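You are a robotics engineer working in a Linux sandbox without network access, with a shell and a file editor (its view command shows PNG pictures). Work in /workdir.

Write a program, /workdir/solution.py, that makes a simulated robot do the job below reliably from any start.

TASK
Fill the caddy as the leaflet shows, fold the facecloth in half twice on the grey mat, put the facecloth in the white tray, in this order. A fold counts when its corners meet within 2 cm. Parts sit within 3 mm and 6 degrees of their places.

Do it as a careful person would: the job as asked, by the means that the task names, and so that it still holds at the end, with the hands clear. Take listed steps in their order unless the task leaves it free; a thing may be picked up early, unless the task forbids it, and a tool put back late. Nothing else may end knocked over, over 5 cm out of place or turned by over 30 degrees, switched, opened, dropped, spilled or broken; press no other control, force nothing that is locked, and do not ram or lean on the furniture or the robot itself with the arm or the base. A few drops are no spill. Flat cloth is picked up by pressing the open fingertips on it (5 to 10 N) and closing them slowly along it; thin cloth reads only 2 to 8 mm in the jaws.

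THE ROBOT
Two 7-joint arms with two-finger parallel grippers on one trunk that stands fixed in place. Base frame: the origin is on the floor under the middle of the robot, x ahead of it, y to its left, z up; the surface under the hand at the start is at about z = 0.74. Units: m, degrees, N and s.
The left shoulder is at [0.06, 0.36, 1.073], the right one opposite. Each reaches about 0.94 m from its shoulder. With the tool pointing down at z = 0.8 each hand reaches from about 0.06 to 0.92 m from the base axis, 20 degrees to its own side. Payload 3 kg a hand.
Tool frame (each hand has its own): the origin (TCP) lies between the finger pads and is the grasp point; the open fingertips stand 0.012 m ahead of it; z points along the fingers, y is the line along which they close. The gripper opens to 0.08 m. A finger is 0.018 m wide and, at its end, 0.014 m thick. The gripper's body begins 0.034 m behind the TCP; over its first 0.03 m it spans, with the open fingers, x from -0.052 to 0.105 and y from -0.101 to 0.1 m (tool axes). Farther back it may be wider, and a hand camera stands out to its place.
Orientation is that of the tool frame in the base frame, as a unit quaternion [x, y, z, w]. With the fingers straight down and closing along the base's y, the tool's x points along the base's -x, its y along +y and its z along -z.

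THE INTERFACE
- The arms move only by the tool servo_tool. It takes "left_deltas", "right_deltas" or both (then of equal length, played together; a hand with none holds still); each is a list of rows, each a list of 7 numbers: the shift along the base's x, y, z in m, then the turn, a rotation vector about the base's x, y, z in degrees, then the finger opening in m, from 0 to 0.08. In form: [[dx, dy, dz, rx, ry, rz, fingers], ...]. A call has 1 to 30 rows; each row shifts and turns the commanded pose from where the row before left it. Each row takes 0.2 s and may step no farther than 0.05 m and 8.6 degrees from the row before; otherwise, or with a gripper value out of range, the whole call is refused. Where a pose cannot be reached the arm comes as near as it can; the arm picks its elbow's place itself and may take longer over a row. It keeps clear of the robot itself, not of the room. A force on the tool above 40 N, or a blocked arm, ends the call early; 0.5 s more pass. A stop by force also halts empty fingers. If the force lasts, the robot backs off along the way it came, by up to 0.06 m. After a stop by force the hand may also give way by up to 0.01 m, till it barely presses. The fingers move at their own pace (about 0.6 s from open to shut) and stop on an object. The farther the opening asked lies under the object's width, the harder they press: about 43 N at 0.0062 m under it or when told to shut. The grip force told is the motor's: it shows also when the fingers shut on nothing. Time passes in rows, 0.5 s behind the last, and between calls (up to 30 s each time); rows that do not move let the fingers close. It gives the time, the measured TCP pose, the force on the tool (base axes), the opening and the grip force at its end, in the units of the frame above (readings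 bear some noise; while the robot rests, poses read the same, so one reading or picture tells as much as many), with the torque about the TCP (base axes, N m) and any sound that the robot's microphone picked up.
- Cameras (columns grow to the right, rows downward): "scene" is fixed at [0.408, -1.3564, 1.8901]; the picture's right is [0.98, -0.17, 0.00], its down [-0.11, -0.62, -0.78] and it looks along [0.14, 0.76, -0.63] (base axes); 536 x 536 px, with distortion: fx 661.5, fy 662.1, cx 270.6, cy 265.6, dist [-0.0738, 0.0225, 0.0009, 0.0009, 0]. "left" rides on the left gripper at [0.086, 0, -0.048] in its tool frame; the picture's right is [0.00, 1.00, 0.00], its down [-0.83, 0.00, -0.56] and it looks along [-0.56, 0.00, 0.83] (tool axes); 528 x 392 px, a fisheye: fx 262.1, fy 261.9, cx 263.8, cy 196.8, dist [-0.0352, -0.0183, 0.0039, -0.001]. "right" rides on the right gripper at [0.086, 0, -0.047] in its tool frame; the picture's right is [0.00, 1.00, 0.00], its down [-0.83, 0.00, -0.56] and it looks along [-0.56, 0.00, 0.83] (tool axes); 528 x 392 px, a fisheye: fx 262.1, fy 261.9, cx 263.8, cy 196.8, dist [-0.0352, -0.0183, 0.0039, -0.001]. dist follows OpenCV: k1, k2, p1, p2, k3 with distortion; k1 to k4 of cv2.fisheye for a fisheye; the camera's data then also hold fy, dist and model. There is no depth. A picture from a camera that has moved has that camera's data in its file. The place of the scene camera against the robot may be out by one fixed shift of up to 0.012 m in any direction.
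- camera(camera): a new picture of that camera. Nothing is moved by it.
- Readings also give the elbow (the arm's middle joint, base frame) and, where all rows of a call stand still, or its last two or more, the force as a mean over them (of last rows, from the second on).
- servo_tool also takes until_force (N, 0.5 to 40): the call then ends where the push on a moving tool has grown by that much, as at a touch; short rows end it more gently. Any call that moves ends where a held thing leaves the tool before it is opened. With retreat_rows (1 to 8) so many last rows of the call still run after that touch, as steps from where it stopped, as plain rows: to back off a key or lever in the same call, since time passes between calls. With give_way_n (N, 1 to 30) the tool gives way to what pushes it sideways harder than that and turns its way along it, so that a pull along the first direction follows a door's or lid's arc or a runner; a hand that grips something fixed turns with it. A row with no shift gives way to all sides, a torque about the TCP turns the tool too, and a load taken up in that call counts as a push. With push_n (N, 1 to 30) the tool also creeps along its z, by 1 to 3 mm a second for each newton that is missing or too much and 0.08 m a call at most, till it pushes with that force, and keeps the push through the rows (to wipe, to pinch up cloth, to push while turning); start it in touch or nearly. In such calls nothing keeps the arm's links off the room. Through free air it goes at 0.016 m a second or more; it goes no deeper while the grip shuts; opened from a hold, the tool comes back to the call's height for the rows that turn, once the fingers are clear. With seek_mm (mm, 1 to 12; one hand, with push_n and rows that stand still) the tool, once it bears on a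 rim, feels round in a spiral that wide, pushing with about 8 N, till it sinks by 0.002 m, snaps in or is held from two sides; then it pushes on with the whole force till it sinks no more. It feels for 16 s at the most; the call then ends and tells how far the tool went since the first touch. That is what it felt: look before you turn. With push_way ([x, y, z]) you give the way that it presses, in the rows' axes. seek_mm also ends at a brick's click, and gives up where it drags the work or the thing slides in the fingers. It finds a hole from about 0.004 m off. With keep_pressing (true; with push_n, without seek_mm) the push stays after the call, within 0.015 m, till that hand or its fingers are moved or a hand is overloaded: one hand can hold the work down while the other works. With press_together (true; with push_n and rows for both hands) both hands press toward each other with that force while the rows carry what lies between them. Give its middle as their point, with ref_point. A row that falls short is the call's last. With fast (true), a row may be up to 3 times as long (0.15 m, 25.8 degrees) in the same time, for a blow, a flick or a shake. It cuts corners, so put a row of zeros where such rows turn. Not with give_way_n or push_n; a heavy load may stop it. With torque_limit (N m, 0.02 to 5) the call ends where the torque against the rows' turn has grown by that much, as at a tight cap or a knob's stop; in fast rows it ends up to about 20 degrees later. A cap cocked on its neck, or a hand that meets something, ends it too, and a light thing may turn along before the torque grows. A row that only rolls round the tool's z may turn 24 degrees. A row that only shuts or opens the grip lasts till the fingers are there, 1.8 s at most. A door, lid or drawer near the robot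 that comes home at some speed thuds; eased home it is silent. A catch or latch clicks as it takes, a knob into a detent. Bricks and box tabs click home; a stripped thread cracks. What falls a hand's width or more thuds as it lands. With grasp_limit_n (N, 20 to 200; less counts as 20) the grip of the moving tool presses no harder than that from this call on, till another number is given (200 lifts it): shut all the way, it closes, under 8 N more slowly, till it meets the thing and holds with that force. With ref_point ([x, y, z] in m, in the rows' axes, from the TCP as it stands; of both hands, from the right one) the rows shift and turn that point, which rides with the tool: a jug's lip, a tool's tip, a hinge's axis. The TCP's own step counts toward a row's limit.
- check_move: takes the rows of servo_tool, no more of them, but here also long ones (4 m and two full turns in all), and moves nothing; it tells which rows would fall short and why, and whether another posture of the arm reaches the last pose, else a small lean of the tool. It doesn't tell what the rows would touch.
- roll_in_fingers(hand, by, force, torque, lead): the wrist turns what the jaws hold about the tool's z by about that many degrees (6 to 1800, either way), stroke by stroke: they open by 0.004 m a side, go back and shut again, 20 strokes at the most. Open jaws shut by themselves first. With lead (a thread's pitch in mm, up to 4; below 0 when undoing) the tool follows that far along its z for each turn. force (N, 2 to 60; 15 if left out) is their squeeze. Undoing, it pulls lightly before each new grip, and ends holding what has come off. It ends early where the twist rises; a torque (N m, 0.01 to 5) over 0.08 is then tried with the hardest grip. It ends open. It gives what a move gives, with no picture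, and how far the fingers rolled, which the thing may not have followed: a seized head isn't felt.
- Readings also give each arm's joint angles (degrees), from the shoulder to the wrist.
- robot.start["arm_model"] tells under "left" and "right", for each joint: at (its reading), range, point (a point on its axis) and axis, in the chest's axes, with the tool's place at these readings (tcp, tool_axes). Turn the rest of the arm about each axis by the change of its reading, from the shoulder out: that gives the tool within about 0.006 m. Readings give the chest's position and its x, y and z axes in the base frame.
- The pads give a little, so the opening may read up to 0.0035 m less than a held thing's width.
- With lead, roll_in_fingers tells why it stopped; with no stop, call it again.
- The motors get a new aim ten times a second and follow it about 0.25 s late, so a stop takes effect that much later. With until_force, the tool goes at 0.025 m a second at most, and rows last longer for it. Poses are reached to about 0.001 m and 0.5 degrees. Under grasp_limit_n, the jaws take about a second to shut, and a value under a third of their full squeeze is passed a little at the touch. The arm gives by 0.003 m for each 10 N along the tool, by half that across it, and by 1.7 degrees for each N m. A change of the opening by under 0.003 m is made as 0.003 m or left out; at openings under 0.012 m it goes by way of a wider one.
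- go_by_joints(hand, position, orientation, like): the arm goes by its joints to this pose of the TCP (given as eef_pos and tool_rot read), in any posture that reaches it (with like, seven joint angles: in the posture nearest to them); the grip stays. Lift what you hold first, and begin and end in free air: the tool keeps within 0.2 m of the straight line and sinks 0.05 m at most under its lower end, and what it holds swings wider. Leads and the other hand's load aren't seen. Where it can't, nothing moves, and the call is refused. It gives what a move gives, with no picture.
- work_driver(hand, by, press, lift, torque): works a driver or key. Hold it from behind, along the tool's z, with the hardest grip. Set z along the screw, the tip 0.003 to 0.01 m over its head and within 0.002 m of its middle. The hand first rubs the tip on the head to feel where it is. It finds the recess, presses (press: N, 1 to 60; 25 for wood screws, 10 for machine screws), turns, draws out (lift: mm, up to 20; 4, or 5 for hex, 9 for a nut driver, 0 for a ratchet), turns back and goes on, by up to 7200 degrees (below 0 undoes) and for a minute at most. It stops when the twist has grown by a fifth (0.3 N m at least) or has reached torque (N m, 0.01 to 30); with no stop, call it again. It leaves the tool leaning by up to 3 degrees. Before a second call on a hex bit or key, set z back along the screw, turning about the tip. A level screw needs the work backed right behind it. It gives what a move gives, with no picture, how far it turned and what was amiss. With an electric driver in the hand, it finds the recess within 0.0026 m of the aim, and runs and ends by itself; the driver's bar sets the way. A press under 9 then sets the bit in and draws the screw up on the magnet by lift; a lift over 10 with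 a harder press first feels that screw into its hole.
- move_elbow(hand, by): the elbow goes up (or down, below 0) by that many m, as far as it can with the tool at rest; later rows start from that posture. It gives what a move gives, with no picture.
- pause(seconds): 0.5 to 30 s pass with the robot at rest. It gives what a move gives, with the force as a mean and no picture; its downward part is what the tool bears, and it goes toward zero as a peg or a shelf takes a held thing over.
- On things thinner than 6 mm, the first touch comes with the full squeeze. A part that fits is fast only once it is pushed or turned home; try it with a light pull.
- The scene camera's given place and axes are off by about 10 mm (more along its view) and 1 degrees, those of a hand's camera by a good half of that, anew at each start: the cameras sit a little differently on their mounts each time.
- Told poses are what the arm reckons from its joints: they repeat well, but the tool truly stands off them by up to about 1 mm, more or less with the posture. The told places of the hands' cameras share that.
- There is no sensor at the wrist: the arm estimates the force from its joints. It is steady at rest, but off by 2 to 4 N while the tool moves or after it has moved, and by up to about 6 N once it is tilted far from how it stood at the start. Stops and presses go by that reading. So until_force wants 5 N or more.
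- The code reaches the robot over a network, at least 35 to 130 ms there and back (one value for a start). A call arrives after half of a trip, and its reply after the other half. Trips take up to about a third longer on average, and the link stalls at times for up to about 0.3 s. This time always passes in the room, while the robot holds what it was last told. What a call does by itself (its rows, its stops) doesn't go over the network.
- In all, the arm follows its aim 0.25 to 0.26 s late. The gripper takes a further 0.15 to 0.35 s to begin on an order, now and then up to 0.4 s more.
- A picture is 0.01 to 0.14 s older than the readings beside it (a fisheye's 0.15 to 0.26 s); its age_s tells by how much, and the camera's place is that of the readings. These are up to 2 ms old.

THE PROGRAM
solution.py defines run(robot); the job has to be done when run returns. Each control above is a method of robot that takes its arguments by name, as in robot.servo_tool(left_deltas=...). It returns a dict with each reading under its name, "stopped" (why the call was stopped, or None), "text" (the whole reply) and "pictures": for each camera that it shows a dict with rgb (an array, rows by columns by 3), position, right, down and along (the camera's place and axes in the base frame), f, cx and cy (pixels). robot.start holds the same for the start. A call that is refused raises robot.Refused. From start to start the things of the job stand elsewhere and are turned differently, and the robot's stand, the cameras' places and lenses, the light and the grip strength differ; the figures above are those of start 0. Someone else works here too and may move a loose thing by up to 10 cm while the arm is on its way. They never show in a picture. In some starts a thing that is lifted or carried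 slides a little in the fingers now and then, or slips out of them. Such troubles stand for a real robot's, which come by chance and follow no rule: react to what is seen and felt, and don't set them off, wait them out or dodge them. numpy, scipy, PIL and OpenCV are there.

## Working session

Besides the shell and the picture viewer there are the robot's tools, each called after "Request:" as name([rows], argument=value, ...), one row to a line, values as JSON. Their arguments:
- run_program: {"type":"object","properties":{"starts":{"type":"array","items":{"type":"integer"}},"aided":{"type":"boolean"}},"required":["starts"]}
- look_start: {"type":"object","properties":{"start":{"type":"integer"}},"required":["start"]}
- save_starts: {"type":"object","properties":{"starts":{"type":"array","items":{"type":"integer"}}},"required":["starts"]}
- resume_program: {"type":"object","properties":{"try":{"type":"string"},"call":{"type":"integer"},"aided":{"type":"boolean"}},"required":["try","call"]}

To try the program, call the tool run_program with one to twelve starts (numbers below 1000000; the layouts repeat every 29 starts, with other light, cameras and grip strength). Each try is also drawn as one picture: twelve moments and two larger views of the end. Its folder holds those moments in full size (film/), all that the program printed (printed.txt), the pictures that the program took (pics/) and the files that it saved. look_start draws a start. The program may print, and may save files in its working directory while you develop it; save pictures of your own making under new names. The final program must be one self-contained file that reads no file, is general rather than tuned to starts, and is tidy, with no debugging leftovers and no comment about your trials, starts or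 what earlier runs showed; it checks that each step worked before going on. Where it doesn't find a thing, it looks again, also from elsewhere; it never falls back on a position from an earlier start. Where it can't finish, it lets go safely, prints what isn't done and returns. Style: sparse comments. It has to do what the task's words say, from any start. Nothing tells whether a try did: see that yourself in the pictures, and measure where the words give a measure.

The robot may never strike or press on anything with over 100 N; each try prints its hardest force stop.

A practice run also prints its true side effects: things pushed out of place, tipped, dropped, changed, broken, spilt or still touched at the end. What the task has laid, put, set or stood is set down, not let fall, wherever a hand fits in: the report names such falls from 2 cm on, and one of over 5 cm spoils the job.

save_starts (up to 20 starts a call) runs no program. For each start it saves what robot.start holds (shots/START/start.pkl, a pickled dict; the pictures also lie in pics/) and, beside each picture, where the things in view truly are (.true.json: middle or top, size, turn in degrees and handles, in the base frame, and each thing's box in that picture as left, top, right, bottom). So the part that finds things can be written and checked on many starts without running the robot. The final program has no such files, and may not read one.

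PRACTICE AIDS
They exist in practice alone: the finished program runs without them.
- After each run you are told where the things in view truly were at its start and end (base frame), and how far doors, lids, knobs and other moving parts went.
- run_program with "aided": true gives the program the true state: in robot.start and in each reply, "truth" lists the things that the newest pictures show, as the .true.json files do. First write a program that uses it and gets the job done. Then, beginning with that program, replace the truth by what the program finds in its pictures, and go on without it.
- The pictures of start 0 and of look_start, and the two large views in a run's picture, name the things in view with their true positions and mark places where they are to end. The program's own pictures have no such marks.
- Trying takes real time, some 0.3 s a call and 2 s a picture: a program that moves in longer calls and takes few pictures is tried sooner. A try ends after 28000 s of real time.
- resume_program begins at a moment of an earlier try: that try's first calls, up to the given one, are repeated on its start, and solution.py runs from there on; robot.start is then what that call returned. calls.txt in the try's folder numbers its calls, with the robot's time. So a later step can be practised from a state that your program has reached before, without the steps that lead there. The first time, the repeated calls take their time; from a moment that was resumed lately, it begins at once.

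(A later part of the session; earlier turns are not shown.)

```bash
cd /workdir; cat xkey.py x2.py x7.py x8.py x5.py
```

```text
KEY={(792, 342): 0, (786, 289): 1, (775, 412): 2, (776, 211): 3, (838, 264): 4, (818, 366): 5, (817, 246): 6, (803, 163): 7, (851, 355): 8, (823, 326): 9, (785, 229): 10, (785, 373): 11, (796, 247): 12, (823, 269): 13, (820, 175): 14, (793, 304): 15, (752, 221): 16, (835, 340): 17, (788, 153): 18, (801, 151): 19, (846, 371): 20, (806, 320): 21, (803, 282): 22, (792, 383): 23, (789, 262): 24, (776, 332): 25, (786, 294): 26, (800, 335): 27, (809, 347): 28}
def layout(r):
    c=np.array(r.T['manicure caddy']['centre'][:2])*1000
    return KEY[min(KEY,key=lambda k:np.linalg.norm(c-k))]
def tilt(q,d,a):
    return Rot.from_rotvec(np.radians(a)*np.array([-d[1],d[0],0]))*q
def lay(r,END,Q,d,L,tl,zend,k=1.15,tag='',extra=0.0):
    hs=list(END); ss=np.linspace(L+0.025,zend-0.752,9)
    def way(h,s,e=extra): return at(END[h]-d*((s-ss[-1])*k+e),0.752+s),tilt(Q[h],d,tl*np.clip((L-s)/(L-ss[-1]),0,1)),0
    if r.move({h:[way(h,ss[0])] for h in hs},step=0.015,rest=3): return
    if tag: r.pic(hs[-1],tag+'hang')
    if r.move({h:[way(h,s) for s in ss[1:]]+[way(h,ss[-1],0)] for h in hs},step=0.012,rest=2): return
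    if tag: r.pic(hs[-1],tag+'down')
    r.move({h:[(None,None,0.035)] for h in hs},rest=2)
    r.move({h:[(r.cmd[h][0]+at(d*0.02,0.06),None,None)] for h in hs},step=0.015)
def fold1m(r,w=0.055,ins=0.018,tl=15,bias={'left':0.003,'right':0.006}):
    far,near,ex,ey,yaw=quad(r); m=np.array(r.T['grey mat']['top'][:2])
    P={h:(far[h]+near[h])/2-SIDE[h]*ey*ins+ex*bias[h] for h in HANDS}
    r.move({h:[(at(P[h],0.9),ori(yaw+90*SIDE[h]),w)] for h in P})
    pinch(r,P,{h:ori(yaw+90*SIDE[h]) for h in P},w,{h:[0,0] for h in P})
    if r.move({h:[(at(P[h]-SIDE[h]*ey*0.003,0.90),None,0)] for h in P},step=0.012): return
    half=np.linalg.norm(P['left']-P['right'])/2-0.003
    lay(r,{h:m+[-0.09,SIDE[h]*half] for h in P},{h:ori(90*SIDE[h]) for h in P},np.array([-1.,0]),0.142-w/2,tl,0.772)
def strip(r):
    c=corners(r); ce=np.array(r.T['facecloth']['centre'][:2])
    l=(c[0]+c[3])/2; rr=(c[1]+c[2])/2; ey=unit(l-rr); ex=np.array([ey[1],-ey[0]]); yaw=np.degrees(np.arctan2(ex[1],ex[0]))
    mid=(l+rr)/2
    return mid-ex*0.068,ex,ey,yaw,np.linalg.norm(l-rr)/2
def fold2m(r,w,dx,dy,extra,tl=15,f=9):
    m=np.array(r.T['grey mat']['top'][:2]); ce,ex,ey,yaw,half=strip(r); h='right'
    P={h:ce+ex*dx+ey*dy}
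    pinch(r,P,{h:ori(yaw)},w,{h:[0,0]},f=f,z=0.770)
    r.pic(h,'2pinched')
    if r.move({h:[(at(P[h],0.92),None,0)]},step=0.012): return
    lay(r,{h:m+[-0.03+dx,-0.09]},{h:ori(0)},np.array([0,-1.]),0.16-w/2,tl,0.778,tag='2',extra=extra)
def fold2e(r,w,dx,short,ins=0.008,H=0.10):
    ce,ex,ey,yaw,half=strip(r); h='right'; G=ce+ex*dx+ey*(half-ins-w/2)
    pinch(r,{h:G},{h:ori(yaw)},w,{h:[0,0]},f=8,z=0.770); r.pic(h,'2pinched')
    E=ce+ex*dx-ey*(half-ins-w/2-short)
    def way(t): return at(G+(E-G)*(1-np.cos(np.radians(t)))/2,0.762+H*np.sin(np.radians(t))),None,0
    r.move({h:[way(t) for t in (5,15,30,45,60,75,90)]},step=0.02,rest=1); r.pic(h,'2hang')
    r.move({h:[way(t) for t in (105,120,135,150,162,172)]},step=0.02,rest=2); r.pic(h,'2down')
    r.go(h,op=0.045,rest=3); r.go(h,r.cmd[h][0]+[0,0,0.06],step=0.015)
def carry(r,turn,w=0.078):
    h='right'; ce=np.array(r.T['facecloth']['centre'][:2]); t=r.T['white tray']; tc=np.array(t['centre'][:2])
    pinch(r,{h:ce},{h:ori(turn)},w,{h:[0,0]},f=10,z=0.778,n=10); z=r.cmd[h][0][2]; r.pic(h,'3pinched')
    if r.go(h,at(ce,0.87),step=0.012,rest=2): return
    r.pic(h,'3hang'); yaw=(t['yaw']+45)%90-45+turn
    L=lean(h,at(tc,0.77),yaw) if turn==0 else 0
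    if r.go(h,at(tc,0.87),ori(yaw,L),step=0.02): return
    r.go(h,at(tc,z+0.010),step=0.012,rest=2); r.pic(h,'3down')
    r.move({h:[(None,None,0)]*4},push_n=5,push_way=[0,0,-1])
    r.move({h:[(None,None,o) for o in np.linspace(0.025,w,8)]+[(None,None,w)]*3},push_n=5,push_way=[0,0,-1])
    r.go(h,at(tc,0.85),step=0.015); r.go(h,at(tc-[0.06,0],0.93),ori(0),op=0.08,rest=2); r.pic(h,'top3'); show(r,'top3')
def land(r,END,Q,d,Lh,tl,zend,drag=0.09,k=1.05,tag='',hang=False):
    hs=list(END); z1=0.742+Lh-0.02; run=(z1-zend)*k
    pts=[(run+drag,z1+0.04,0),(run,z1,0)]+[(run*(1-t),z1+(zend-z1)*t,tl*t) for t in (.25,.5,.75,1)]
    W=lambda h,p:(at(END[h]-d*p[0],p[1]),tilt(Q[h],d,p[2]),0)
    if r.move({h:[(at(r.cmd[h][0],max(r.cmd[h][0][2],z1+0.04)),Q[h],0),W(h,pts[0])] for h in hs},step=0.025,rest=4): return
    if hang: r.pic(hs[-1],tag[0]+'hang')
    if r.move({h:[W(h,p) for p in pts[1:]] for h in hs},step=0.014,rest=1): return
    r.pic(hs[-1],tag)
def edge(r,END,Q,Lh,tl,zend,tag=''):
    hs=list(END); d=np.array([1.,0]); x0=r.T['grey mat']['top'][0]-0.225; z1=0.742+Lh+0.02
    if r.move({h:[(at(r.cmd[h][0],max(r.cmd[h][0][2],z1)),None,0),([x0,END[h][1],z1],Q[h],0)] for h in hs},step=0.025,rest=4): return
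    if r.move({h:[([x0,END[h][1],0.785],None,0),([x0+0.06,END[h][1],0.785],None,0),(at(END[h],zend),tilt(Q[h],d,tl),0)] for h in hs},step=0.016,rest=1): return
    r.pic(hs[-1],tag)
def release(r,hs,d,op=0.04):
    r.move({h:[(None,None,op)] for h in hs},rest=2)
    r.move({h:[(r.cmd[h][0]+at(d*0.02,0.06),None,None)] for h in hs},step=0.015)
def grab1(r,w,bl,br,ins=0.018):
    far,near,ex,ey,yaw=quad(r)
    P={h:(far[h]+near[h])/2-SIDE[h]*ey*ins+ex*b for h,b in zip(HANDS,(bl,br))}
    r.move({h:[(at(P[h],0.9),ori(yaw+90*SIDE[h]),w)] for h in P})
    pinch(r,P,{h:ori(yaw+90*SIDE[h]) for h in P},w,{h:[0,0] for h in P},n=10)
    r.move({h:[(at(P[h]-SIDE[h]*ey*0.003,0.90),None,0)] for h in P},step=0.012)
    return np.linalg.norm(P['left']-P['right'])/2-0.003
def grab2(r,w,dx,dy,f=9):
    ce,ex,ey,yaw,half=strip(r); h='right'; P={h:ce+ex*dx+ey*dy}
    pinch(r,P,{h:ori(yaw)},w,{h:[0,0]},f=f,z=0.771,n=10)
    r.move({h:[(at(P[h],0.96),None,0)]},step=0.012)
def f1(r,sy=-0.02,bias=(0.003,0.006),w=0.055):
    m=np.array(r.T['grey mat']['top'][:2]); half=grab1(r,w,*bias)
    lay(r,{h:m+[-0.09,SIDE[h]*half+sy] for h in HANDS},{h:ori(90*SIDE[h]) for h in HANDS},np.array([-1.,0]),0.142-w/2,15,0.772)
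def flipv(r,w,dx,beta,ins=0.014,short=0.008,zend=0.783,H=0.10,alpha=0):
    ce,ex,ey,yaw,half=strip(r); h='right'; G=ce+ex*dx+ey*(half-ins); q=ori(yaw-90)
    pinch(r,{h:G},{h:tilt(q,ey,alpha)},w,{h:[0,0]},f=9,z=0.770); r.pic(h,'2pinched')
    E=ce+ex*dx-ey*(half-ins-short)
    def way(t): return at(G+(E-G)*(1-np.cos(np.radians(t)))/2,0.762+(zend-0.762)*t/180+H*np.sin(np.radians(t))),tilt(q,-ey,-alpha+(alpha+beta)*np.clip((t-10)/130,0,1)),0
    r.move({h:[way(t) for t in (5,15,30,45,60,75,90)]},step=0.02,rest=1); r.pic(h,'2hang')
    r.move({h:[way(t) for t in (105,120,135,150,162,172,180)]},step=0.02,rest=2); r.pic(h,'2down'); r.pic('scene','2down')
    r.go(h,op=0.07,rest=3); r.pic(h,'2open'); r.go(h,r.cmd[h][0]+at(-ey*0.04,0.04),step=0.015); top(r,'top2')
def scoop(r,a,s,press,dx=0.01,out=0.006,a2=None,tag='2'):
    ce,ex,ey,yaw,half=strip(r); h='right'; c=corners(r); a2=a if a2 is None else a2
    edge=max((c[0]-ce)@ey,(c[3]-ce)@ey)+0.0025; w=s+out
    def way(op,dz):
        b=a+(a2-a)*(1-op/w); sn,cs=np.sin(np.radians(b)),np.cos(np.radians(b)); o=max(op,0.008)
        return at(ce+ex*dx+ey*(edge-s+o/2*cs+0.012*sn),0.7405+0.012*cs+(o/2+0.014)*sn+dz),tilt(ori(yaw),ey,b),op
    r.move({h:[way(w,0.09),way(w,0.02)]}); r.move({h:[way(w,-press)]},step=0.006,rest=2); r.pic(h,tag+'touch')
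    p=r.cmd[h]=way(w,-press)[:2]
    ops=list(np.arange(w-0.004,0.011,-0.004))+[0]
    r.move({h:[(None,None,ops[0])]+[(*way(o,-press)[:2],n) for o,n in zip(ops,ops[1:]+[0])]},rest=3); r.go(h,op=0); r.pic(h,tag+'pinched')
    r.sync(h); return ce,ex,ey,yaw,half
def flip5(r,sc,short=0.02,tl=20,zend=0.778,H=0.10,op=0.035):
    h='right'; ce,ex,ey,yaw,half=scoop(r,*sc); G=r.cmd[h][0][:2]; c=corners(r)
    E=G-ey*((G-(c[1]+c[2])/2)@ey-short); a=sc[0]
    def way(t): return at(G+(E-G)*(1-np.cos(np.radians(t)))/2,0.758+(zend-0.758)*t/180+H*np.sin(np.radians(t))),tilt(ori(yaw),ey,a-(a+tl)*np.clip((t-10)/130,0,1)),0
    r.move({h:[way(t) for t in (5,15,30,45,60,75,90)]},step=0.02,rest=1); r.pic(h,'2hang')
    r.move({h:[way(t) for t in (105,120,135,150,162,172,180)]},step=0.02,rest=2); r.pic(h,'2down')
    r.go(h,op=op,rest=3); r.pic(h,'2open'); r.go(h,r.cmd[h][0]+at(-ey*0.04,0.04),step=0.012); top(r,'top2')
def flip6(r,sc,short=0.02,tl=20,zend=0.778,H=0.10,op=0.035,ddx=0.004):
    h='right'
    for k in range(3):
        ce,ex,ey,yaw,half=scoop(r,*sc); G=r.cmd[h][0][:2]; c=corners(r)
        E=G-ey*((G-(c[1]+c[2])/2)@ey-short)+ex*ddx; a=sc[0]
        def way(t): return at(G+(E-G)*(1-np.cos(np.radians(t)))/2,0.758+(zend-0.758)*t/180+H*np.sin(np.radians(t))),tilt(ori(yaw),ey,a-(a+tl)*np.clip((t-10)/130,0,1)),0
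        r.move({h:[way(t) for t in (5,15,30)]},step=0.02,rest=1)
        if r.st['right_opening']>0.003: break
        print('EMPTY'); r.go(h,op=0.05); top(r,'top1b')
    r.move({h:[way(t) for t in (45,60,75,90,105,120,135,150,162,172,180)]},step=0.02,rest=2); r.pic(h,'2down')
    r.go(h,op=op,rest=3); r.go(h,r.cmd[h][0]+at(-ey*0.04,0.04),step=0.012); top(r,'top2')
def pat(r,pts,f=12,tag='top2p'):
    h='right'; c=corners(r); o=(c[1]+c[2])/2
    for p in pts:
        P=o+p; r.move({h:[(at(P,0.82),ori(-90),0.03),(at(P,0.785),None,None)]})
        r.move({h:[(None,None,None)]*10},push_n=f,push_way=[0,0,-1]); r.go(h,at(P,0.82))
    top(r,tag)
def carry(r,w=0.07,f=10,off=(0,0),turn=0):
    h='right'; ce=np.array(r.T['facecloth']['centre'][:2])+off; t=r.T['white tray']; tc=np.array(t['centre'][:2])
    pinch(r,{h:ce},{h:ori(turn)},w,{h:[0,0]},f=f,z=0.778,n=10); z=r.cmd[h][0][2]
    if r.go(h,at(ce,0.90),step=0.012,rest=2): return
    r.pic(h,'3hang'); ty=(t['yaw']+45)%90-45; p=tc+Rot.from_euler('z',ty,degrees=True).apply([*off,0])[:2]
    L=lean(h,at(p,0.77),ty+turn)
    if r.go(h,at(p,0.90),ori(ty+turn,L),step=0.02): return
    r.move({h:[(at(p,0.86),None,None),(at(p,z+0.010),None,None)]},step=0.01,rest=2)
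    r.move({h:[(None,None,0)]*4},push_n=f,push_way=[0,0,-1])
    r.move({h:[(None,None,o) for o in np.linspace(0.025,0.08,10)]+[(None,None,0.08)]*3},push_n=f,push_way=[0,0,-1])
    r.go(h,at(p,0.85),step=0.015); r.go(h,at(tc-[0.06,0],0.93),ori(0),op=0.08,rest=2); r.pic(h,'top3'); print('VAR3 trayyaw',round(ty),'lean',L)
def rot2(v,a): a=np.radians(a); return np.array([v[0]*np.cos(a)-v[1]*np.sin(a),v[0]*np.sin(a)+v[1]*np.cos(a)])
def scoop4(r,E,o,s,a,zin,out=0.006,yaw=None,tag='3',h='right',zout=None):
    """E edge point, o outward unit; zin commanded height of inner fingertip"""
    if yaw is None: yaw=(np.degrees(np.arctan2(o[1],o[0]))-90+90)%180-90
    w=s+out; sn,cs=np.sin(np.radians(a)),np.cos(np.radians(a))
    def way(op,dz):
        g=max(op,0.012); return at(E+o*(-s+g/2*cs+0.012*sn),zin-g/2*sn+0.012*cs+dz),tilt(ori(yaw),o,a),op
    r.move({h:[way(w,0.09),way(w,0.025)]}); r.move({h:[way(w,0)]},step=0.006,rest=2); r.pic(h,tag+'touch')
    r.cmd[h]=way(w,0)[:2]; ops=list(np.arange(w-0.004,0.013,-0.004))+[0]
    r.move({h:[(None,None,ops[0])]+[(*way(g,0)[:2],n) for g,n in zip(ops,ops[1:]+[0])]},rest=3); r.go(h,op=0); r.pic(h,tag+'pinched'); r.sync(h)
    return yaw
def carry2(r,kind,s,a,zin,yaw=None,turn=0,k=1.15,op=0.045,tl=0,dz=0.008):
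    h='right'; c=corners(r); ce=np.array(r.T['facecloth']['centre'][:2]); t=r.T['white tray']; tc=np.array(t['centre'][:2])
    ymin=c[:,1].min(); xmax=c[:,0].max()
    E,o,Lh={'corner':(np.array([xmax-0.003,ymin+0.003]),unit([1,-1]),0.205),'right':(np.array([xmax-0.055,ymin-0.0025]),np.array([0,-1.]),0.16),
         'far':(np.array([xmax+0.0025,ymin+0.07]),np.array([1,0.]),0.145),'left':(np.array([xmax-0.07,c[1,1]+0.153]),np.array([0,1.]),0.16)}[kind]
    yaw=scoop4(r,E,o,s,a,zin,yaw=yaw); G=r.cmd[h][0].copy(); L=Lh-s
    q=r.cmd[h][1]
    if r.move({h:[(at(G[:2]-o*L*u*0.9,G[2]+L*u),tilt(ori(yaw),o,a*(1-u)),0) for u in (.25,.5,.75,1)]+[(at(G[:2]-o*L*0.9,G[2]+L+0.06),None,0)]},step=0.014,rest=2): return
    r.pic(h,'3hang'); r.pic('scene','3hang')
    ty=(t['yaw']+45)%90-45+turn; END=tc+rot2(G[:2]-ce,ty); d=rot2(o,ty); Q=ori(yaw+ty); ze=G[2]+dz
    if r.move({h:[(at(END-d*L*k,ze+L+0.05),Q,0)]},step=0.02,rest=3): return
    if r.move({h:[(at(END-d*L*k*u,ze+L*u),tilt(Q,d,(a+tl)*(1-u)),0) for u in (1,.75,.5,.25,0)]},step=0.012,rest=2): return
    r.pic(h,'3down'); r.go(h,op=op,rest=3); r.go(h,r.cmd[h][0]+at(d*0.02,0.07),step=0.012)
    r.go(h,at(tc-[0.06,0],0.93),ori(0),op=0.08,rest=2); r.pic(h,'top3'); print('VAR3 trayyaw',round(ty))
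def square(r,ys,z=0.744,xs=(-0.015,),tag='top2s'):
    h='right'; c=corners(r); c1=c[1].copy()
    for y in ys:
        for x in xs:
            P=np.array([c1[0]+x,c1[1]+y-0.011])
            r.move({h:[(at(P-[0,0.022],0.80),ori(-90),0.0),(at(P-[0,0.022],z+0.012),None,None)]},step=0.02)
            r.move({h:[(at(P,z+0.012),None,None)]},step=0.004,rest=1); r.pic(h,'push')
            r.move({h:[(at(P-[0,0.02],z+0.012),None,None),(at(P-[0,0.02],0.80),None,None)]},step=0.012); r.pic(h,tag)
def scoop5(r,E,o,s,D,bmax,out=0.02,press=0.004,yaw=None,tag='3',h='right'):
    """E on the bottom layer's edge; inner tip D over the mat; outer finger stays on the mat"""
    if yaw is None: yaw=(np.degrees(np.arctan2(o[1],o[0])))%180-90
    w=min(s+out,0.08)
    def way(op,dz):
        g=max(op,0.012); b=min(np.arcsin(min(D/(g+0.014),1)),np.radians(bmax)); sn,cs=np.sin(b),np.cos(b)
        return at(E+o*(-s+g/2*cs+0.012*sn),0.7405+D-g/2*sn+0.012*cs+dz),tilt(ori(yaw),o,np.degrees(b)),op
    r.move({h:[way(w,0.07),way(w,0.025)]}); r.move({h:[way(w,-press)]},step=0.006,rest=2); r.pic(h,tag+'touch')
    r.cmd[h]=way(w,-press)[:2]; ops=list(np.arange(w-0.004,0.013,-0.004))+[0]
    r.move({h:[(None,None,ops[0])]+[(*way(g,-press)[:2],n) for g,n in zip(ops,ops[1:]+[0])]},rest=3); r.go(h,op=0); r.sync(h)
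    return yaw
def probe(r,kind,s,D,bmax,**k):
    h='right'; c=corners(r); c1=c[1]
    E,o,yaw={'corner':(c1,unit([1,-1]),45),'right':(c1+[-0.022,-0.0025],np.array([0,-1.]),0),'far':(c1+[0.0025,0.02],np.array([1,0.]),-80)}[kind]
    print('VAR',kind,s,D,bmax,k); scoop5(r,E,o,s,D,bmax,yaw=yaw,**k); p=r.cmd[h][0].copy()
    r.go(h,p+at(-o*0.01,0.025),step=0.012,rest=1); r.pic(h,'3up'); r.go(h,p+[0,0,0.006],step=0.012); r.go(h,op=0.05,rest=2); r.go(h,p+at(o*0.02,0.06),step=0.012,rest=2); r.pic(h,'top2r')
def unscoop(r,d,yaw,a0,a1,ztip,w,h='right'):
    """reverse of a scoop: the trailing finger stays, the leading one goes off along d"""
    p=r.cmd[h][0]; E=p[:2]-d*(0.003+0.012*np.sin(np.radians(a0)))
    def way(op,u):
        b=np.radians(a0+(a1-a0)*u); g=max(op,0.006)
        return at(E+d*(g/2*np.cos(b)+0.012*np.sin(b)),ztip+0.012*np.cos(b)-g/2*np.sin(b)),tilt(ori(yaw),d,np.degrees(b))
    ops=[0.012,0.016]+list(np.arange(0.020,w+0.001,0.005))
    r.move({h:[(*way(0,0),0)]},step=0.006)
    r.move({h:[(None,None,ops[0])]+[(*way(g,i/(len(ops)-1)),n) for i,(g,n) in enumerate(zip(ops,ops[1:]+ops[-1:]))]},rest=2); r.pic(h,'open')
    r.go(h,r.cmd[h][0]+[0,0,0.05],step=0.012)
def flip7(r,sc,short,pin,tl=20,zend=0.778,H=0.10,op=0.035,ddx=0.004):
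    h='right'
    ce,ex,ey,yaw,half=scoop(r,*sc); G=r.cmd[h][0][:2]; c=corners(r)
    E=G-ey*((G-(c[1]+c[2])/2)@ey-short)+ex*ddx; a=sc[0]
    def way(t): return at(G+(E-G)*(1-np.cos(np.radians(t)))/2,0.758+(zend-0.758)*t/180+H*np.sin(np.radians(t))),tilt(ori(yaw),ey,a-(a+tl)*np.clip((t-10)/130,0,1)),0
    r.move({h:[way(t) for t in (5,15,30,45,60,75,90,105,120,135,150,162,172,180)]},step=0.02,rest=2); r.pic(h,'2down')
    if pin: unscoop(r,-ey,yaw,tl,0,0.757,sc[1]+0.012)
    else: r.go(h,op=op,rest=3); r.go(h,r.cmd[h][0]+at(-ey*0.04,0.04),step=0.012)
    top(r,'top2')
def carry3(r,fy,s,pin,turn=0,k=1.15):
    h='right'; c=corners(r); c1=c[1]; ce=np.array(r.T['facecloth']['centre'][:2]); t=r.T['white tray']; tc=np.array(t['centre'][:2]); o=np.array([1.,0])
    yaw=scoop5(r,c1+[0.0025,fy],o,s,0.011,15,out=0.026,yaw=-90); G=r.cmd[h][0].copy(); dg=unit(G[:2]-ce+o*0.03); L=np.linalg.norm(G[:2]-ce)+0.085; a=15
    if r.move({h:[(at(G[:2]-dg*L*u*0.9,G[2]+L*u),tilt(ori(yaw),o,a*(1-u)),0) for u in (.25,.5,.75,1)]+[(at(G[:2]-dg*L*0.9,G[2]+L+0.06),None,0)]},step=0.014,rest=2): return
    r.pic(h,'3hang'); ty=(t['yaw']+45)%90-45
    if np.linalg.norm(tc-[0.06,-0.36])>0.72: ty+=90
    END=tc+rot2(G[:2]-ce,ty); d=rot2(dg,ty); o=rot2(o,ty); Q=ori(yaw+ty); ze=0.774
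    if r.move({h:[(at(END-d*L*k,ze+L+0.05),Q,0)]},step=0.02,rest=3): return
    if r.move({h:[(at(END-d*L*k*u,ze+L*u),tilt(Q,o,a*(1-u)),0) for u in (1,.75,.5,.25,0)]},step=0.012,rest=2): return
    r.pic(h,'3down')
    if pin: unscoop(r,o,yaw+ty,a,5,0.761,s+0.02)
    else: r.go(h,op=0.045,rest=3); r.go(h,r.cmd[h][0]+at(o*0.02,0.07),step=0.012)
    r.go(h,at(tc-[0.06,0],0.93),ori(0),op=0.08,rest=2); r.pic(h,'top3'); print('VAR3 trayyaw',round(ty))
def rollc(r,z,dy,x0,v,yaw=-90,op=0.0):
    h='right'; c=corners(r); P=c[1]+[x0,dy]; print('VAR roll',z,dy,x0,v)
    r.move({h:[(at(P,0.79),ori(yaw),op)]},step=0.03); r.move({h:[(at(P,z+0.012),None,None)]},step=0.008,rest=1)
    r.move({h:[(at(P+v,z+0.012),None,None)]},step=0.004,rest=1); r.pic(h,'1roll')
    r.go(h,at(P+v,0.80),step=0.012,rest=2); r.pic(h,'top1r')
def side(r,tag):
    h='right'; c=corners(r); r.move({h:[(at(r.cmd[h][0],0.86),None,None),(at(c[1]+[-0.09,-0.01],0.80),ori(90,0),0.08)]},rest=2); r.pic(h,tag)
def relay(r,dy,v,H=0.08,s=0.034):
    h='right'; c=corners(r); o=np.array([1.,0]); print('VAR relay',dy,v,H)
    E=np.array([c[2][0]+0.0025,c[2][1]+dy]); w=s+0.008; a=3; sn,cs=np.sin(np.radians(a)),np.cos(np.radians(a))
    def way(op,dz):
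        g=max(op,0.008); return at(E+o*(-s+g/2*cs+0.012*sn),0.7465-g/2*sn+0.012*cs+dz),tilt(ori(-90),o,a),op
    r.move({h:[way(w,0.07),way(w,0.02)]}); r.move({h:[way(w,0)]},step=0.006,rest=2); r.pic(h,'1touch')
    r.cmd[h]=way(w,0)[:2]; ops=list(np.arange(w-0.004,0.011,-0.004))+[0]
    r.move({h:[(None,None,ops[0])]+[(*way(g,0)[:2],n) for g,n in zip(ops,ops[1:]+[0])]},rest=3); r.go(h,op=0); r.sync(h); G=r.cmd[h][0].copy()
    R0=0.11
    def arc(t,u): return G+at(v,0)*u+[-R0*(1-np.cos(np.radians(t))),0,R0*np.sin(np.radians(t))*0.92],None,0
    T=np.degrees(np.arcsin(H/R0)); r.move({h:[arc(t,t/T) for t in np.linspace(0,T,5)[1:]]},step=0.012,rest=2); r.pic(h,'1up')
    r.move({h:[arc(t,1) for t in np.linspace(T,4,5)[1:]]},step=0.012,rest=1); r.pic(h,'1down')
    unscoop(r,o,-90,a,0,0.748,s+0.012); r.pic(h,'top1r')
def side2(r,tag):
    h='right'; c=corners(r); r.move({h:[(at(r.cmd[h][0],0.88),None,None),(at(c[1]+[-0.115,0.0],0.88),ori(85),0.08)]}); r.go(h,at(c[1]+[-0.115,0.012],0.79),ori(85),rest=2); r.pic(h,tag); r.go(h,at(r.cmd[h][0],0.86))
def iron(r,dy,x0,v,f):
    h='right'; c=corners(r); P=c[1]+[x0,dy]; print('VAR iron',dy,x0,v,f)
    r.move({h:[(at(P,0.79),ori(0),0)]},step=0.03); r.move({h:[(at(P,0.764),None,None)]},step=0.008,rest=1)
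    r.move({h:[(None,None,None)]*6},push_n=f,push_way=[0,0,-1]); r.pic(h,'1press')
    r.move({h:[(r.cmd[h][0]+at(v,0),None,None)]},step=0.004,rest=1); r.pic(h,'1roll')
    r.go(h,at(P+v,0.80),step=0.012,rest=2); r.pic(h,'top1r')
def band(r,dy,v,lap=0.005,z=0.7425):
    h='right'; c=corners(r); P=c[2]+[0.0025-lap+0.009,dy]; print('VAR band',dy,v,lap)
    r.move({h:[(at(P,0.79),ori(0),0)]},step=0.03); r.move({h:[(at(P,z+0.012),None,None)]},step=0.008,rest=2); r.pic(h,'1press')
    r.move({h:[(r.cmd[h][0]+at(v,0),None,None)]},step=0.004,rest=1); r.pic(h,'1roll')
    r.go(h,at(P+v,0.80),step=0.012,rest=2); r.pic(h,'top1r')
def run(robot):
    r=R(robot); r.pic('right','top1'); side2(r,'1side')
    iron(r,0.03,-0.125,np.array([-0.012,0]),6); side2(r,'1side')
    band(r,0.02,np.array([-0.004,-0.012])); side2(r,'1side'); top(r,'top1t')
```

```bash
cd /workdir; cat ba.py; cat tab.py; cat showm.py; cat tr.py; ls runs; cat shots/0/pics/000_scene.true.json | head -120
```

```text
from cam import *; from mont import *
from scipy.optimize import least_squares
import sys
L=pickle.load(open('runs/004_start0/log.pkl','rb'))
C=[V(l['pic']) for l in L if l['tag']=='caddy']
# u,v,w,h
G0=np.array([[-87,33,31,0],[-22,33,51,0],[41,33,26,26],[88,33,37,0],[-76,-33,46,0],[-10,-33,26,0],[63,-33,72,25],[0,0,235,135]])/1000
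def curves(G):
    P=[];N=[];I=[]
    for k,(u,v,w,h) in enumerate(G):
        if G0[k,3]==0:
            a=np.linspace(0,2*np.pi,48,endpoint=False); n=np.c_[np.cos(a),np.sin(a)]
            P.append([u,v]+n*w/2);N.append(n);I+= [k]*48
        else:
            for n,e,l in (((1,0),w,h),((-1,0),w,h),((0,1),h,w),((0,-1),h,w)):
                n=np.array(n,float);t=np.array([-n[1],n[0]]);m=int(G0[k,3 if n[0] else 2]/0.003)
                s=np.linspace(-.42,.42,m)[:,None]
                P.append([u,v]+n*e/2+t*s*l);N.append(np.tile(n,(m,1)));I+=[k]*m
    return np.vstack(P),np.vstack(N),np.array(I)
def world(P,x):
    c,s=np.cos(x[2]),np.sin(x[2])
    return np.c_[x[0]+c*P[:,0]-s*P[:,1],x[1]+s*P[:,0]+c*P[:,1],np.full(len(P),x[3])]
def unpack(x):
    G=G0.copy(); G+=x[10:42].reshape(8,4); return x[:6],x[6:10],G,x[42:].reshape(-1,3)
x=np.r_[np.zeros(6),.792,.342,np.radians(83),.764,np.zeros(32),np.zeros(3*len(C))]
for it,rng in enumerate([10,8,5,3,2.5,2,2]):
    c,ps,G,off=unpack(x); P,N,I=curves(G); M=[]
    for v,o in zip(C,off):
        v.set(c); u=v.proj(world(P,ps)+o); un=v.proj(world(P+N*1e-4,ps)+o)-u; t=v.proj(world(P+N[:,::-1]*[-1e-4,1e-4],ps)+o)-u
        t/=np.linalg.norm(t,axis=1)[:,None]; n=t[:,::-1]*[-1,1]; n*=np.sign((n*un).sum(1))[:,None]
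        s=np.arange(-rng-1,rng+1.01,.25)
        im=v.rgb.astype(np.float32)
        pr=0
        for dt in (-1.5,-.5,.5,1.5):
            q=(u[:,None]+n[:,None]*s[None,:,None]+t[:,None]*dt).astype(np.float32)
            pr=pr+cv2.remap(im,q[...,0],q[...,1],cv2.INTER_CUBIC)/4
        f=np.where((I==7)[:,None],(pr[...,2]-0.8*pr[...,1])*1.0,pr.mean(-1))
        g=f[:,8:]-f[:,:-8]; s2=s[4:-4]
        k=g.argmax(1).clip(1,g.shape[1]-2); i=np.arange(len(k))
        a,b,cc=g[i,k-1],g[i,k],g[i,k+1]
        d=s2[k]+.25*np.clip(.5*(a-cc)/(a-2*b+cc-1e-6),-1,1)
        ok=(b>6)&(abs(d)<rng-.3)&(u[:,1]>3)&(u[:,1]<330)&(np.hypot(*(u-[264,197]).T)<255)
        out=((v.p-world(P,ps))[:,:2]*(world(P+N,ps)-world(P,ps))[:,:2]).sum(1)
        ok&=(I<7)|(out<0)
        M.append((ok,u+n*d[:,None],n))
    def res(x,split=False):
        c,ps,G,off=unpack(x); P,N,I=curves(G); W=world(P,ps); r=[]
        for v,o,(ok,q,n) in zip(C,off,M):
            v.set(c); r.append(((v.proj(W+o)-q)*n).sum(1)[ok])
        if split: return r
        w=np.full((8,4),100. if it>1 else 1e5); w[7,:2]=1e5
        return np.r_[np.concatenate(r),(x[10:42].reshape(8,4)*w).ravel(),x[42:]*(4000 if it>2 else 1e5)]
    x=least_squares(res,x,loss='soft_l1',f_scale=.5 if it>2 else 1.5,x_scale=1e-3).x
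    print(it,[ (len(r),round(float(np.median(abs(r))),2)) for r in res(x,True)])
c,ps,G,off=unpack(x)
np.set_printoptions(precision=2,suppress=True)
print(c[:3]*1000,np.degrees(c[3:]),ps*1000,np.degrees(ps[2]));print(G*1000);print(off*1000)
np.save('corr0L.npy',c)
import json,glob,pickle,numpy as np
def truth(i):
    T={}
    for c in ['scene','left','right']:
        for t in json.load(open(f'shots/{i}/pics/000_{c}.true.json'))['things']:
            T.setdefault(t['name'],t)
    return T
if __name__=='__main__':
  for i in range(31):
    T=truth(i)
    d=pickle.load(open(f'shots/{i}/start.pkl','rb'))
    print(i,'L',d['left_eef_pos'],'R',d['right_eef_pos'])
    s=''
    for n,t in T.items():
        p=t.get('centre',t.get('top'))
        s+=f" {n.split()[-1][:5]}({p[0]:.2f},{p[1]:.2f},{t.get('yaw',0):.0f})"
    print(s)
  import collections
  S=collections.defaultdict(set)
  for i in range(31):
    for n,t in truth(i).items():
        S[n].add(str((t.get('size'),t.get('foot_top_z'))))
  for n in S: print(n,S[n])
import sys,pickle,cv2,glob,os; from mont import mont
ims=[];lab=[]; only=os.environ.get('S','').split(',') if os.environ.get('S') else None
for d in sorted(glob.glob(f'runs/{int(sys.argv[1]):03d}*')):
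    if only and d.split('start')[-1] not in only: continue
    try: L=pickle.load(open(d+'/log.pkl','rb'))
    except Exception: continue
    for l in L:
        if l['tag'] in sys.argv[4:]:
            ims.append(cv2.rotate(l['pic']['rgb'][...,::-1].copy(),cv2.ROTATE_180) if l['cam']!='scene' else l['pic']['rgb'][72:464,4:532,::-1].copy()); lab.append(d.split('start')[-1]+' '+l['tag'])
mont(ims,int(sys.argv[2]),'v/a.png',float(sys.argv[3]),lab)
import pickle,sys,glob,numpy as np
for d in sorted(glob.glob(f'runs/{int(sys.argv[1]):03d}*')):
    try: L=pickle.load(open(d+'/log.pkl','rb'))
    except Exception: print(d,'no log'); continue
    O=open(d+'/out.txt').read().splitlines()
    print(d[5:],*[l.strip()[4:] for l in O if l.startswith('VAR')]); R=np.eye(3)
    for l in L:
        t=[t for t in l['truth'] or [] if t['name']=='facecloth']
        if not t or (sys.argv[2:] and not any(a in l['tag'] for a in sys.argv[2:])): continue
        c=np.array(t[0]['own_corners'])*1000; f=lambda v:'('+','.join(str(int(round(x))) for x in R@v)+')'
        if l['tag'].startswith('top3'):
            a=np.radians([float(x.split()[2]) for x in O if x.startswith('VAR3')][0]); R=np.array([[np.cos(a),np.sin(a),0],[-np.sin(a),np.cos(a),0],[0,0,1]])
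        op=f"op {l['st']['left_opening']*1000:.1f} {l['st']['right_opening']*1000:.1f}" if 'top' not in l['tag'] else f"top {t[0]['top_z']}"
        if l['tag'][0]=='1' or l['tag'][:4]=='top1': print(f"   {l['tag']:8s} L{f(c[3]-c[0])} R{f(c[2]-c[1])}",op)
        else: print(f"   {l['tag']:8s} c2{f(c[2]-c[1])} c0{f(c[0]-c[1])} c3{f(c[3]-c[1])} d30{f(c[3]-c[0])} max {max(np.linalg.norm((a-b)[:2]) for a in c for b in c):.0f}",op)
003_start0
004_start0
005_start1
006_start22
007_start22
008_start15
009_start22
010_start22
010_start25
011_start0
011_start2
011_start21
011_start22
011_start25
012_start2
012_start22
012_start25
013_start0
013_start2
013_start20
013_start22
013_start25
013_start7
014_start20
014_start22
014_start5
014_start7
015_start0
015_start1
015_start2
015_start22
015_start25
016_start0
016_start1
016_start2
016_start24
016_start25
017_start0
017_start1
017_start2
017_start24
018_start0
018_start1
018_start2
018_start24
019_start0
019_start1
019_start2
019_start22
019_start24
019_start25
020_start25
021_start25
022_start0
022_start1
022_start2
022_start22
022_start24
022_start25
023_start0
023_start1
023_start2
023_start22
023_start24
023_start25
024_start0
024_start1
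024_start2
024_start22
024_start24
024_start25
025_start0
025_start1
025_start2
025_start22
025_start24
025_start25
026_start0
026_start1
026_start2
026_start22
026_start24
026_start25
027_start0
027_start1
027_start24
027_start25
028_start0
028_start1
028_start22
028_start24
029_start25
030_start0
030_start1
030_start2
030_start22
030_start24
030_start25
031_start0
031_start1
031_start2
031_start22
031_start24
031_start25
032_start24
033_start0
034_start0
035_start0
036_start0
036_start12
036_start16
036_start19
036_start24
036_start25
037_start25
038_start25
039_start25
{"time_s": 0.0, "things": [{"name": "manicure caddy", "centre": [0.792, 0.342, 0.752], "size": [0.235, 0.135, 0.024], "yaw": 83.0, "tilt": 0, "foot_top_z": [0.74, 0.764], "box": [288, 177, 323, 225]}, {"name": "hand mist bottle", "centre": [0.736, 0.498, 0.783], "size": [0.03, 0.03, 0.086], "yaw": 88.0, "tilt": 0, "foot_top_z": [0.74, 0.826]}, {"name": "cotton pad jar", "centre": [0.603, 0.276, 0.765], "size": [0.05, 0.05, 0.05], "yaw": -163.0, "tilt": 0, "foot_top_z": [0.74, 0.79], "box": [232, 202, 249, 226]}, {"name": "buffer block", "centre": [0.83, 0.144, 0.782], "size": [0.025, 0.025, 0.085], "yaw": -1.0, "tilt": 0, "foot_top_z": [0.74, 0.825], "box": [320, 212, 331, 241]}, {"name": "hand balm tub", "centre": [0.605, 0.152, 0.766], "size": [0.037, 0.037, 0.052], "yaw": -49.0, "tilt": 0, "foot_top_z": [0.74, 0.792], "box": [241, 227, 254, 249]}, {"name": "finger bowl", "centre": [0.561, 0.355, 0.757], "size": [0.056, 0.055, 0.035], "yaw": -81.0, "tilt": 0, "foot_top_z": [0.74, 0.775], "box": [214, 197, 232, 212]}, {"name": "cuticle oil dropper", "centre": [0.676, 0.507, 0.775], "size": [0.025, 0.025, 0.071], "yaw": 61.0, "tilt": 0, "foot_top_z": [0.74, 0.811]}, {"name": "scrubbing brush", "centre":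 [0.7, 0.133, 0.752], "size": [0.07, 0.024, 0.024], "yaw": 173.0, "tilt": 0, "foot_top_z": [0.74, 0.764], "box": [286, 236, 294, 248]}, {"name": "wooden jar lid", "centre": [0.529, -0.31, 0.753], "size": [0.052, 0.052, 0.027], "yaw": 125.0, "tilt": 0, "foot_top_z": [0.74, 0.767], "box": [233, 355, 256, 374]}, {"name": "facecloth", "centre": [0.693, -0.086, 0.743], "corners": [[0.813, 0.078, 0.744], [0.53, 0.054, 0.743], [0.563, -0.246, 0.743], [0.845, -0.221, 0.743]], "top_z": 0.745, "own_corners": [[0.53, 0.054, 0.743], [0.563, -0.246, 0.743], [0.845, -0.221, 0.743], [0.813, 0.078, 0.744]], "lies_open": 1.0, "box": [227, 251, 366, 345]}, {"name": "grey mat", "top": [0.695, -0.06, 0.74], "size": [0.36, 0.34], "yaw": -90.0}, {"name": "tray", "top": [0.736, -0.393, 0.744], "size": [0.194, 0.194], "yaw": -90.0}, {"name": "white tray", "centre": [0.736, -0.393, 0.755], "size": [0.2, 0.2, 0.03], "yaw": -90.0, "tilt": 0, "foot_top_z": [0.74, 0.77], "box": [290, 336, 397, 421]}]}
```

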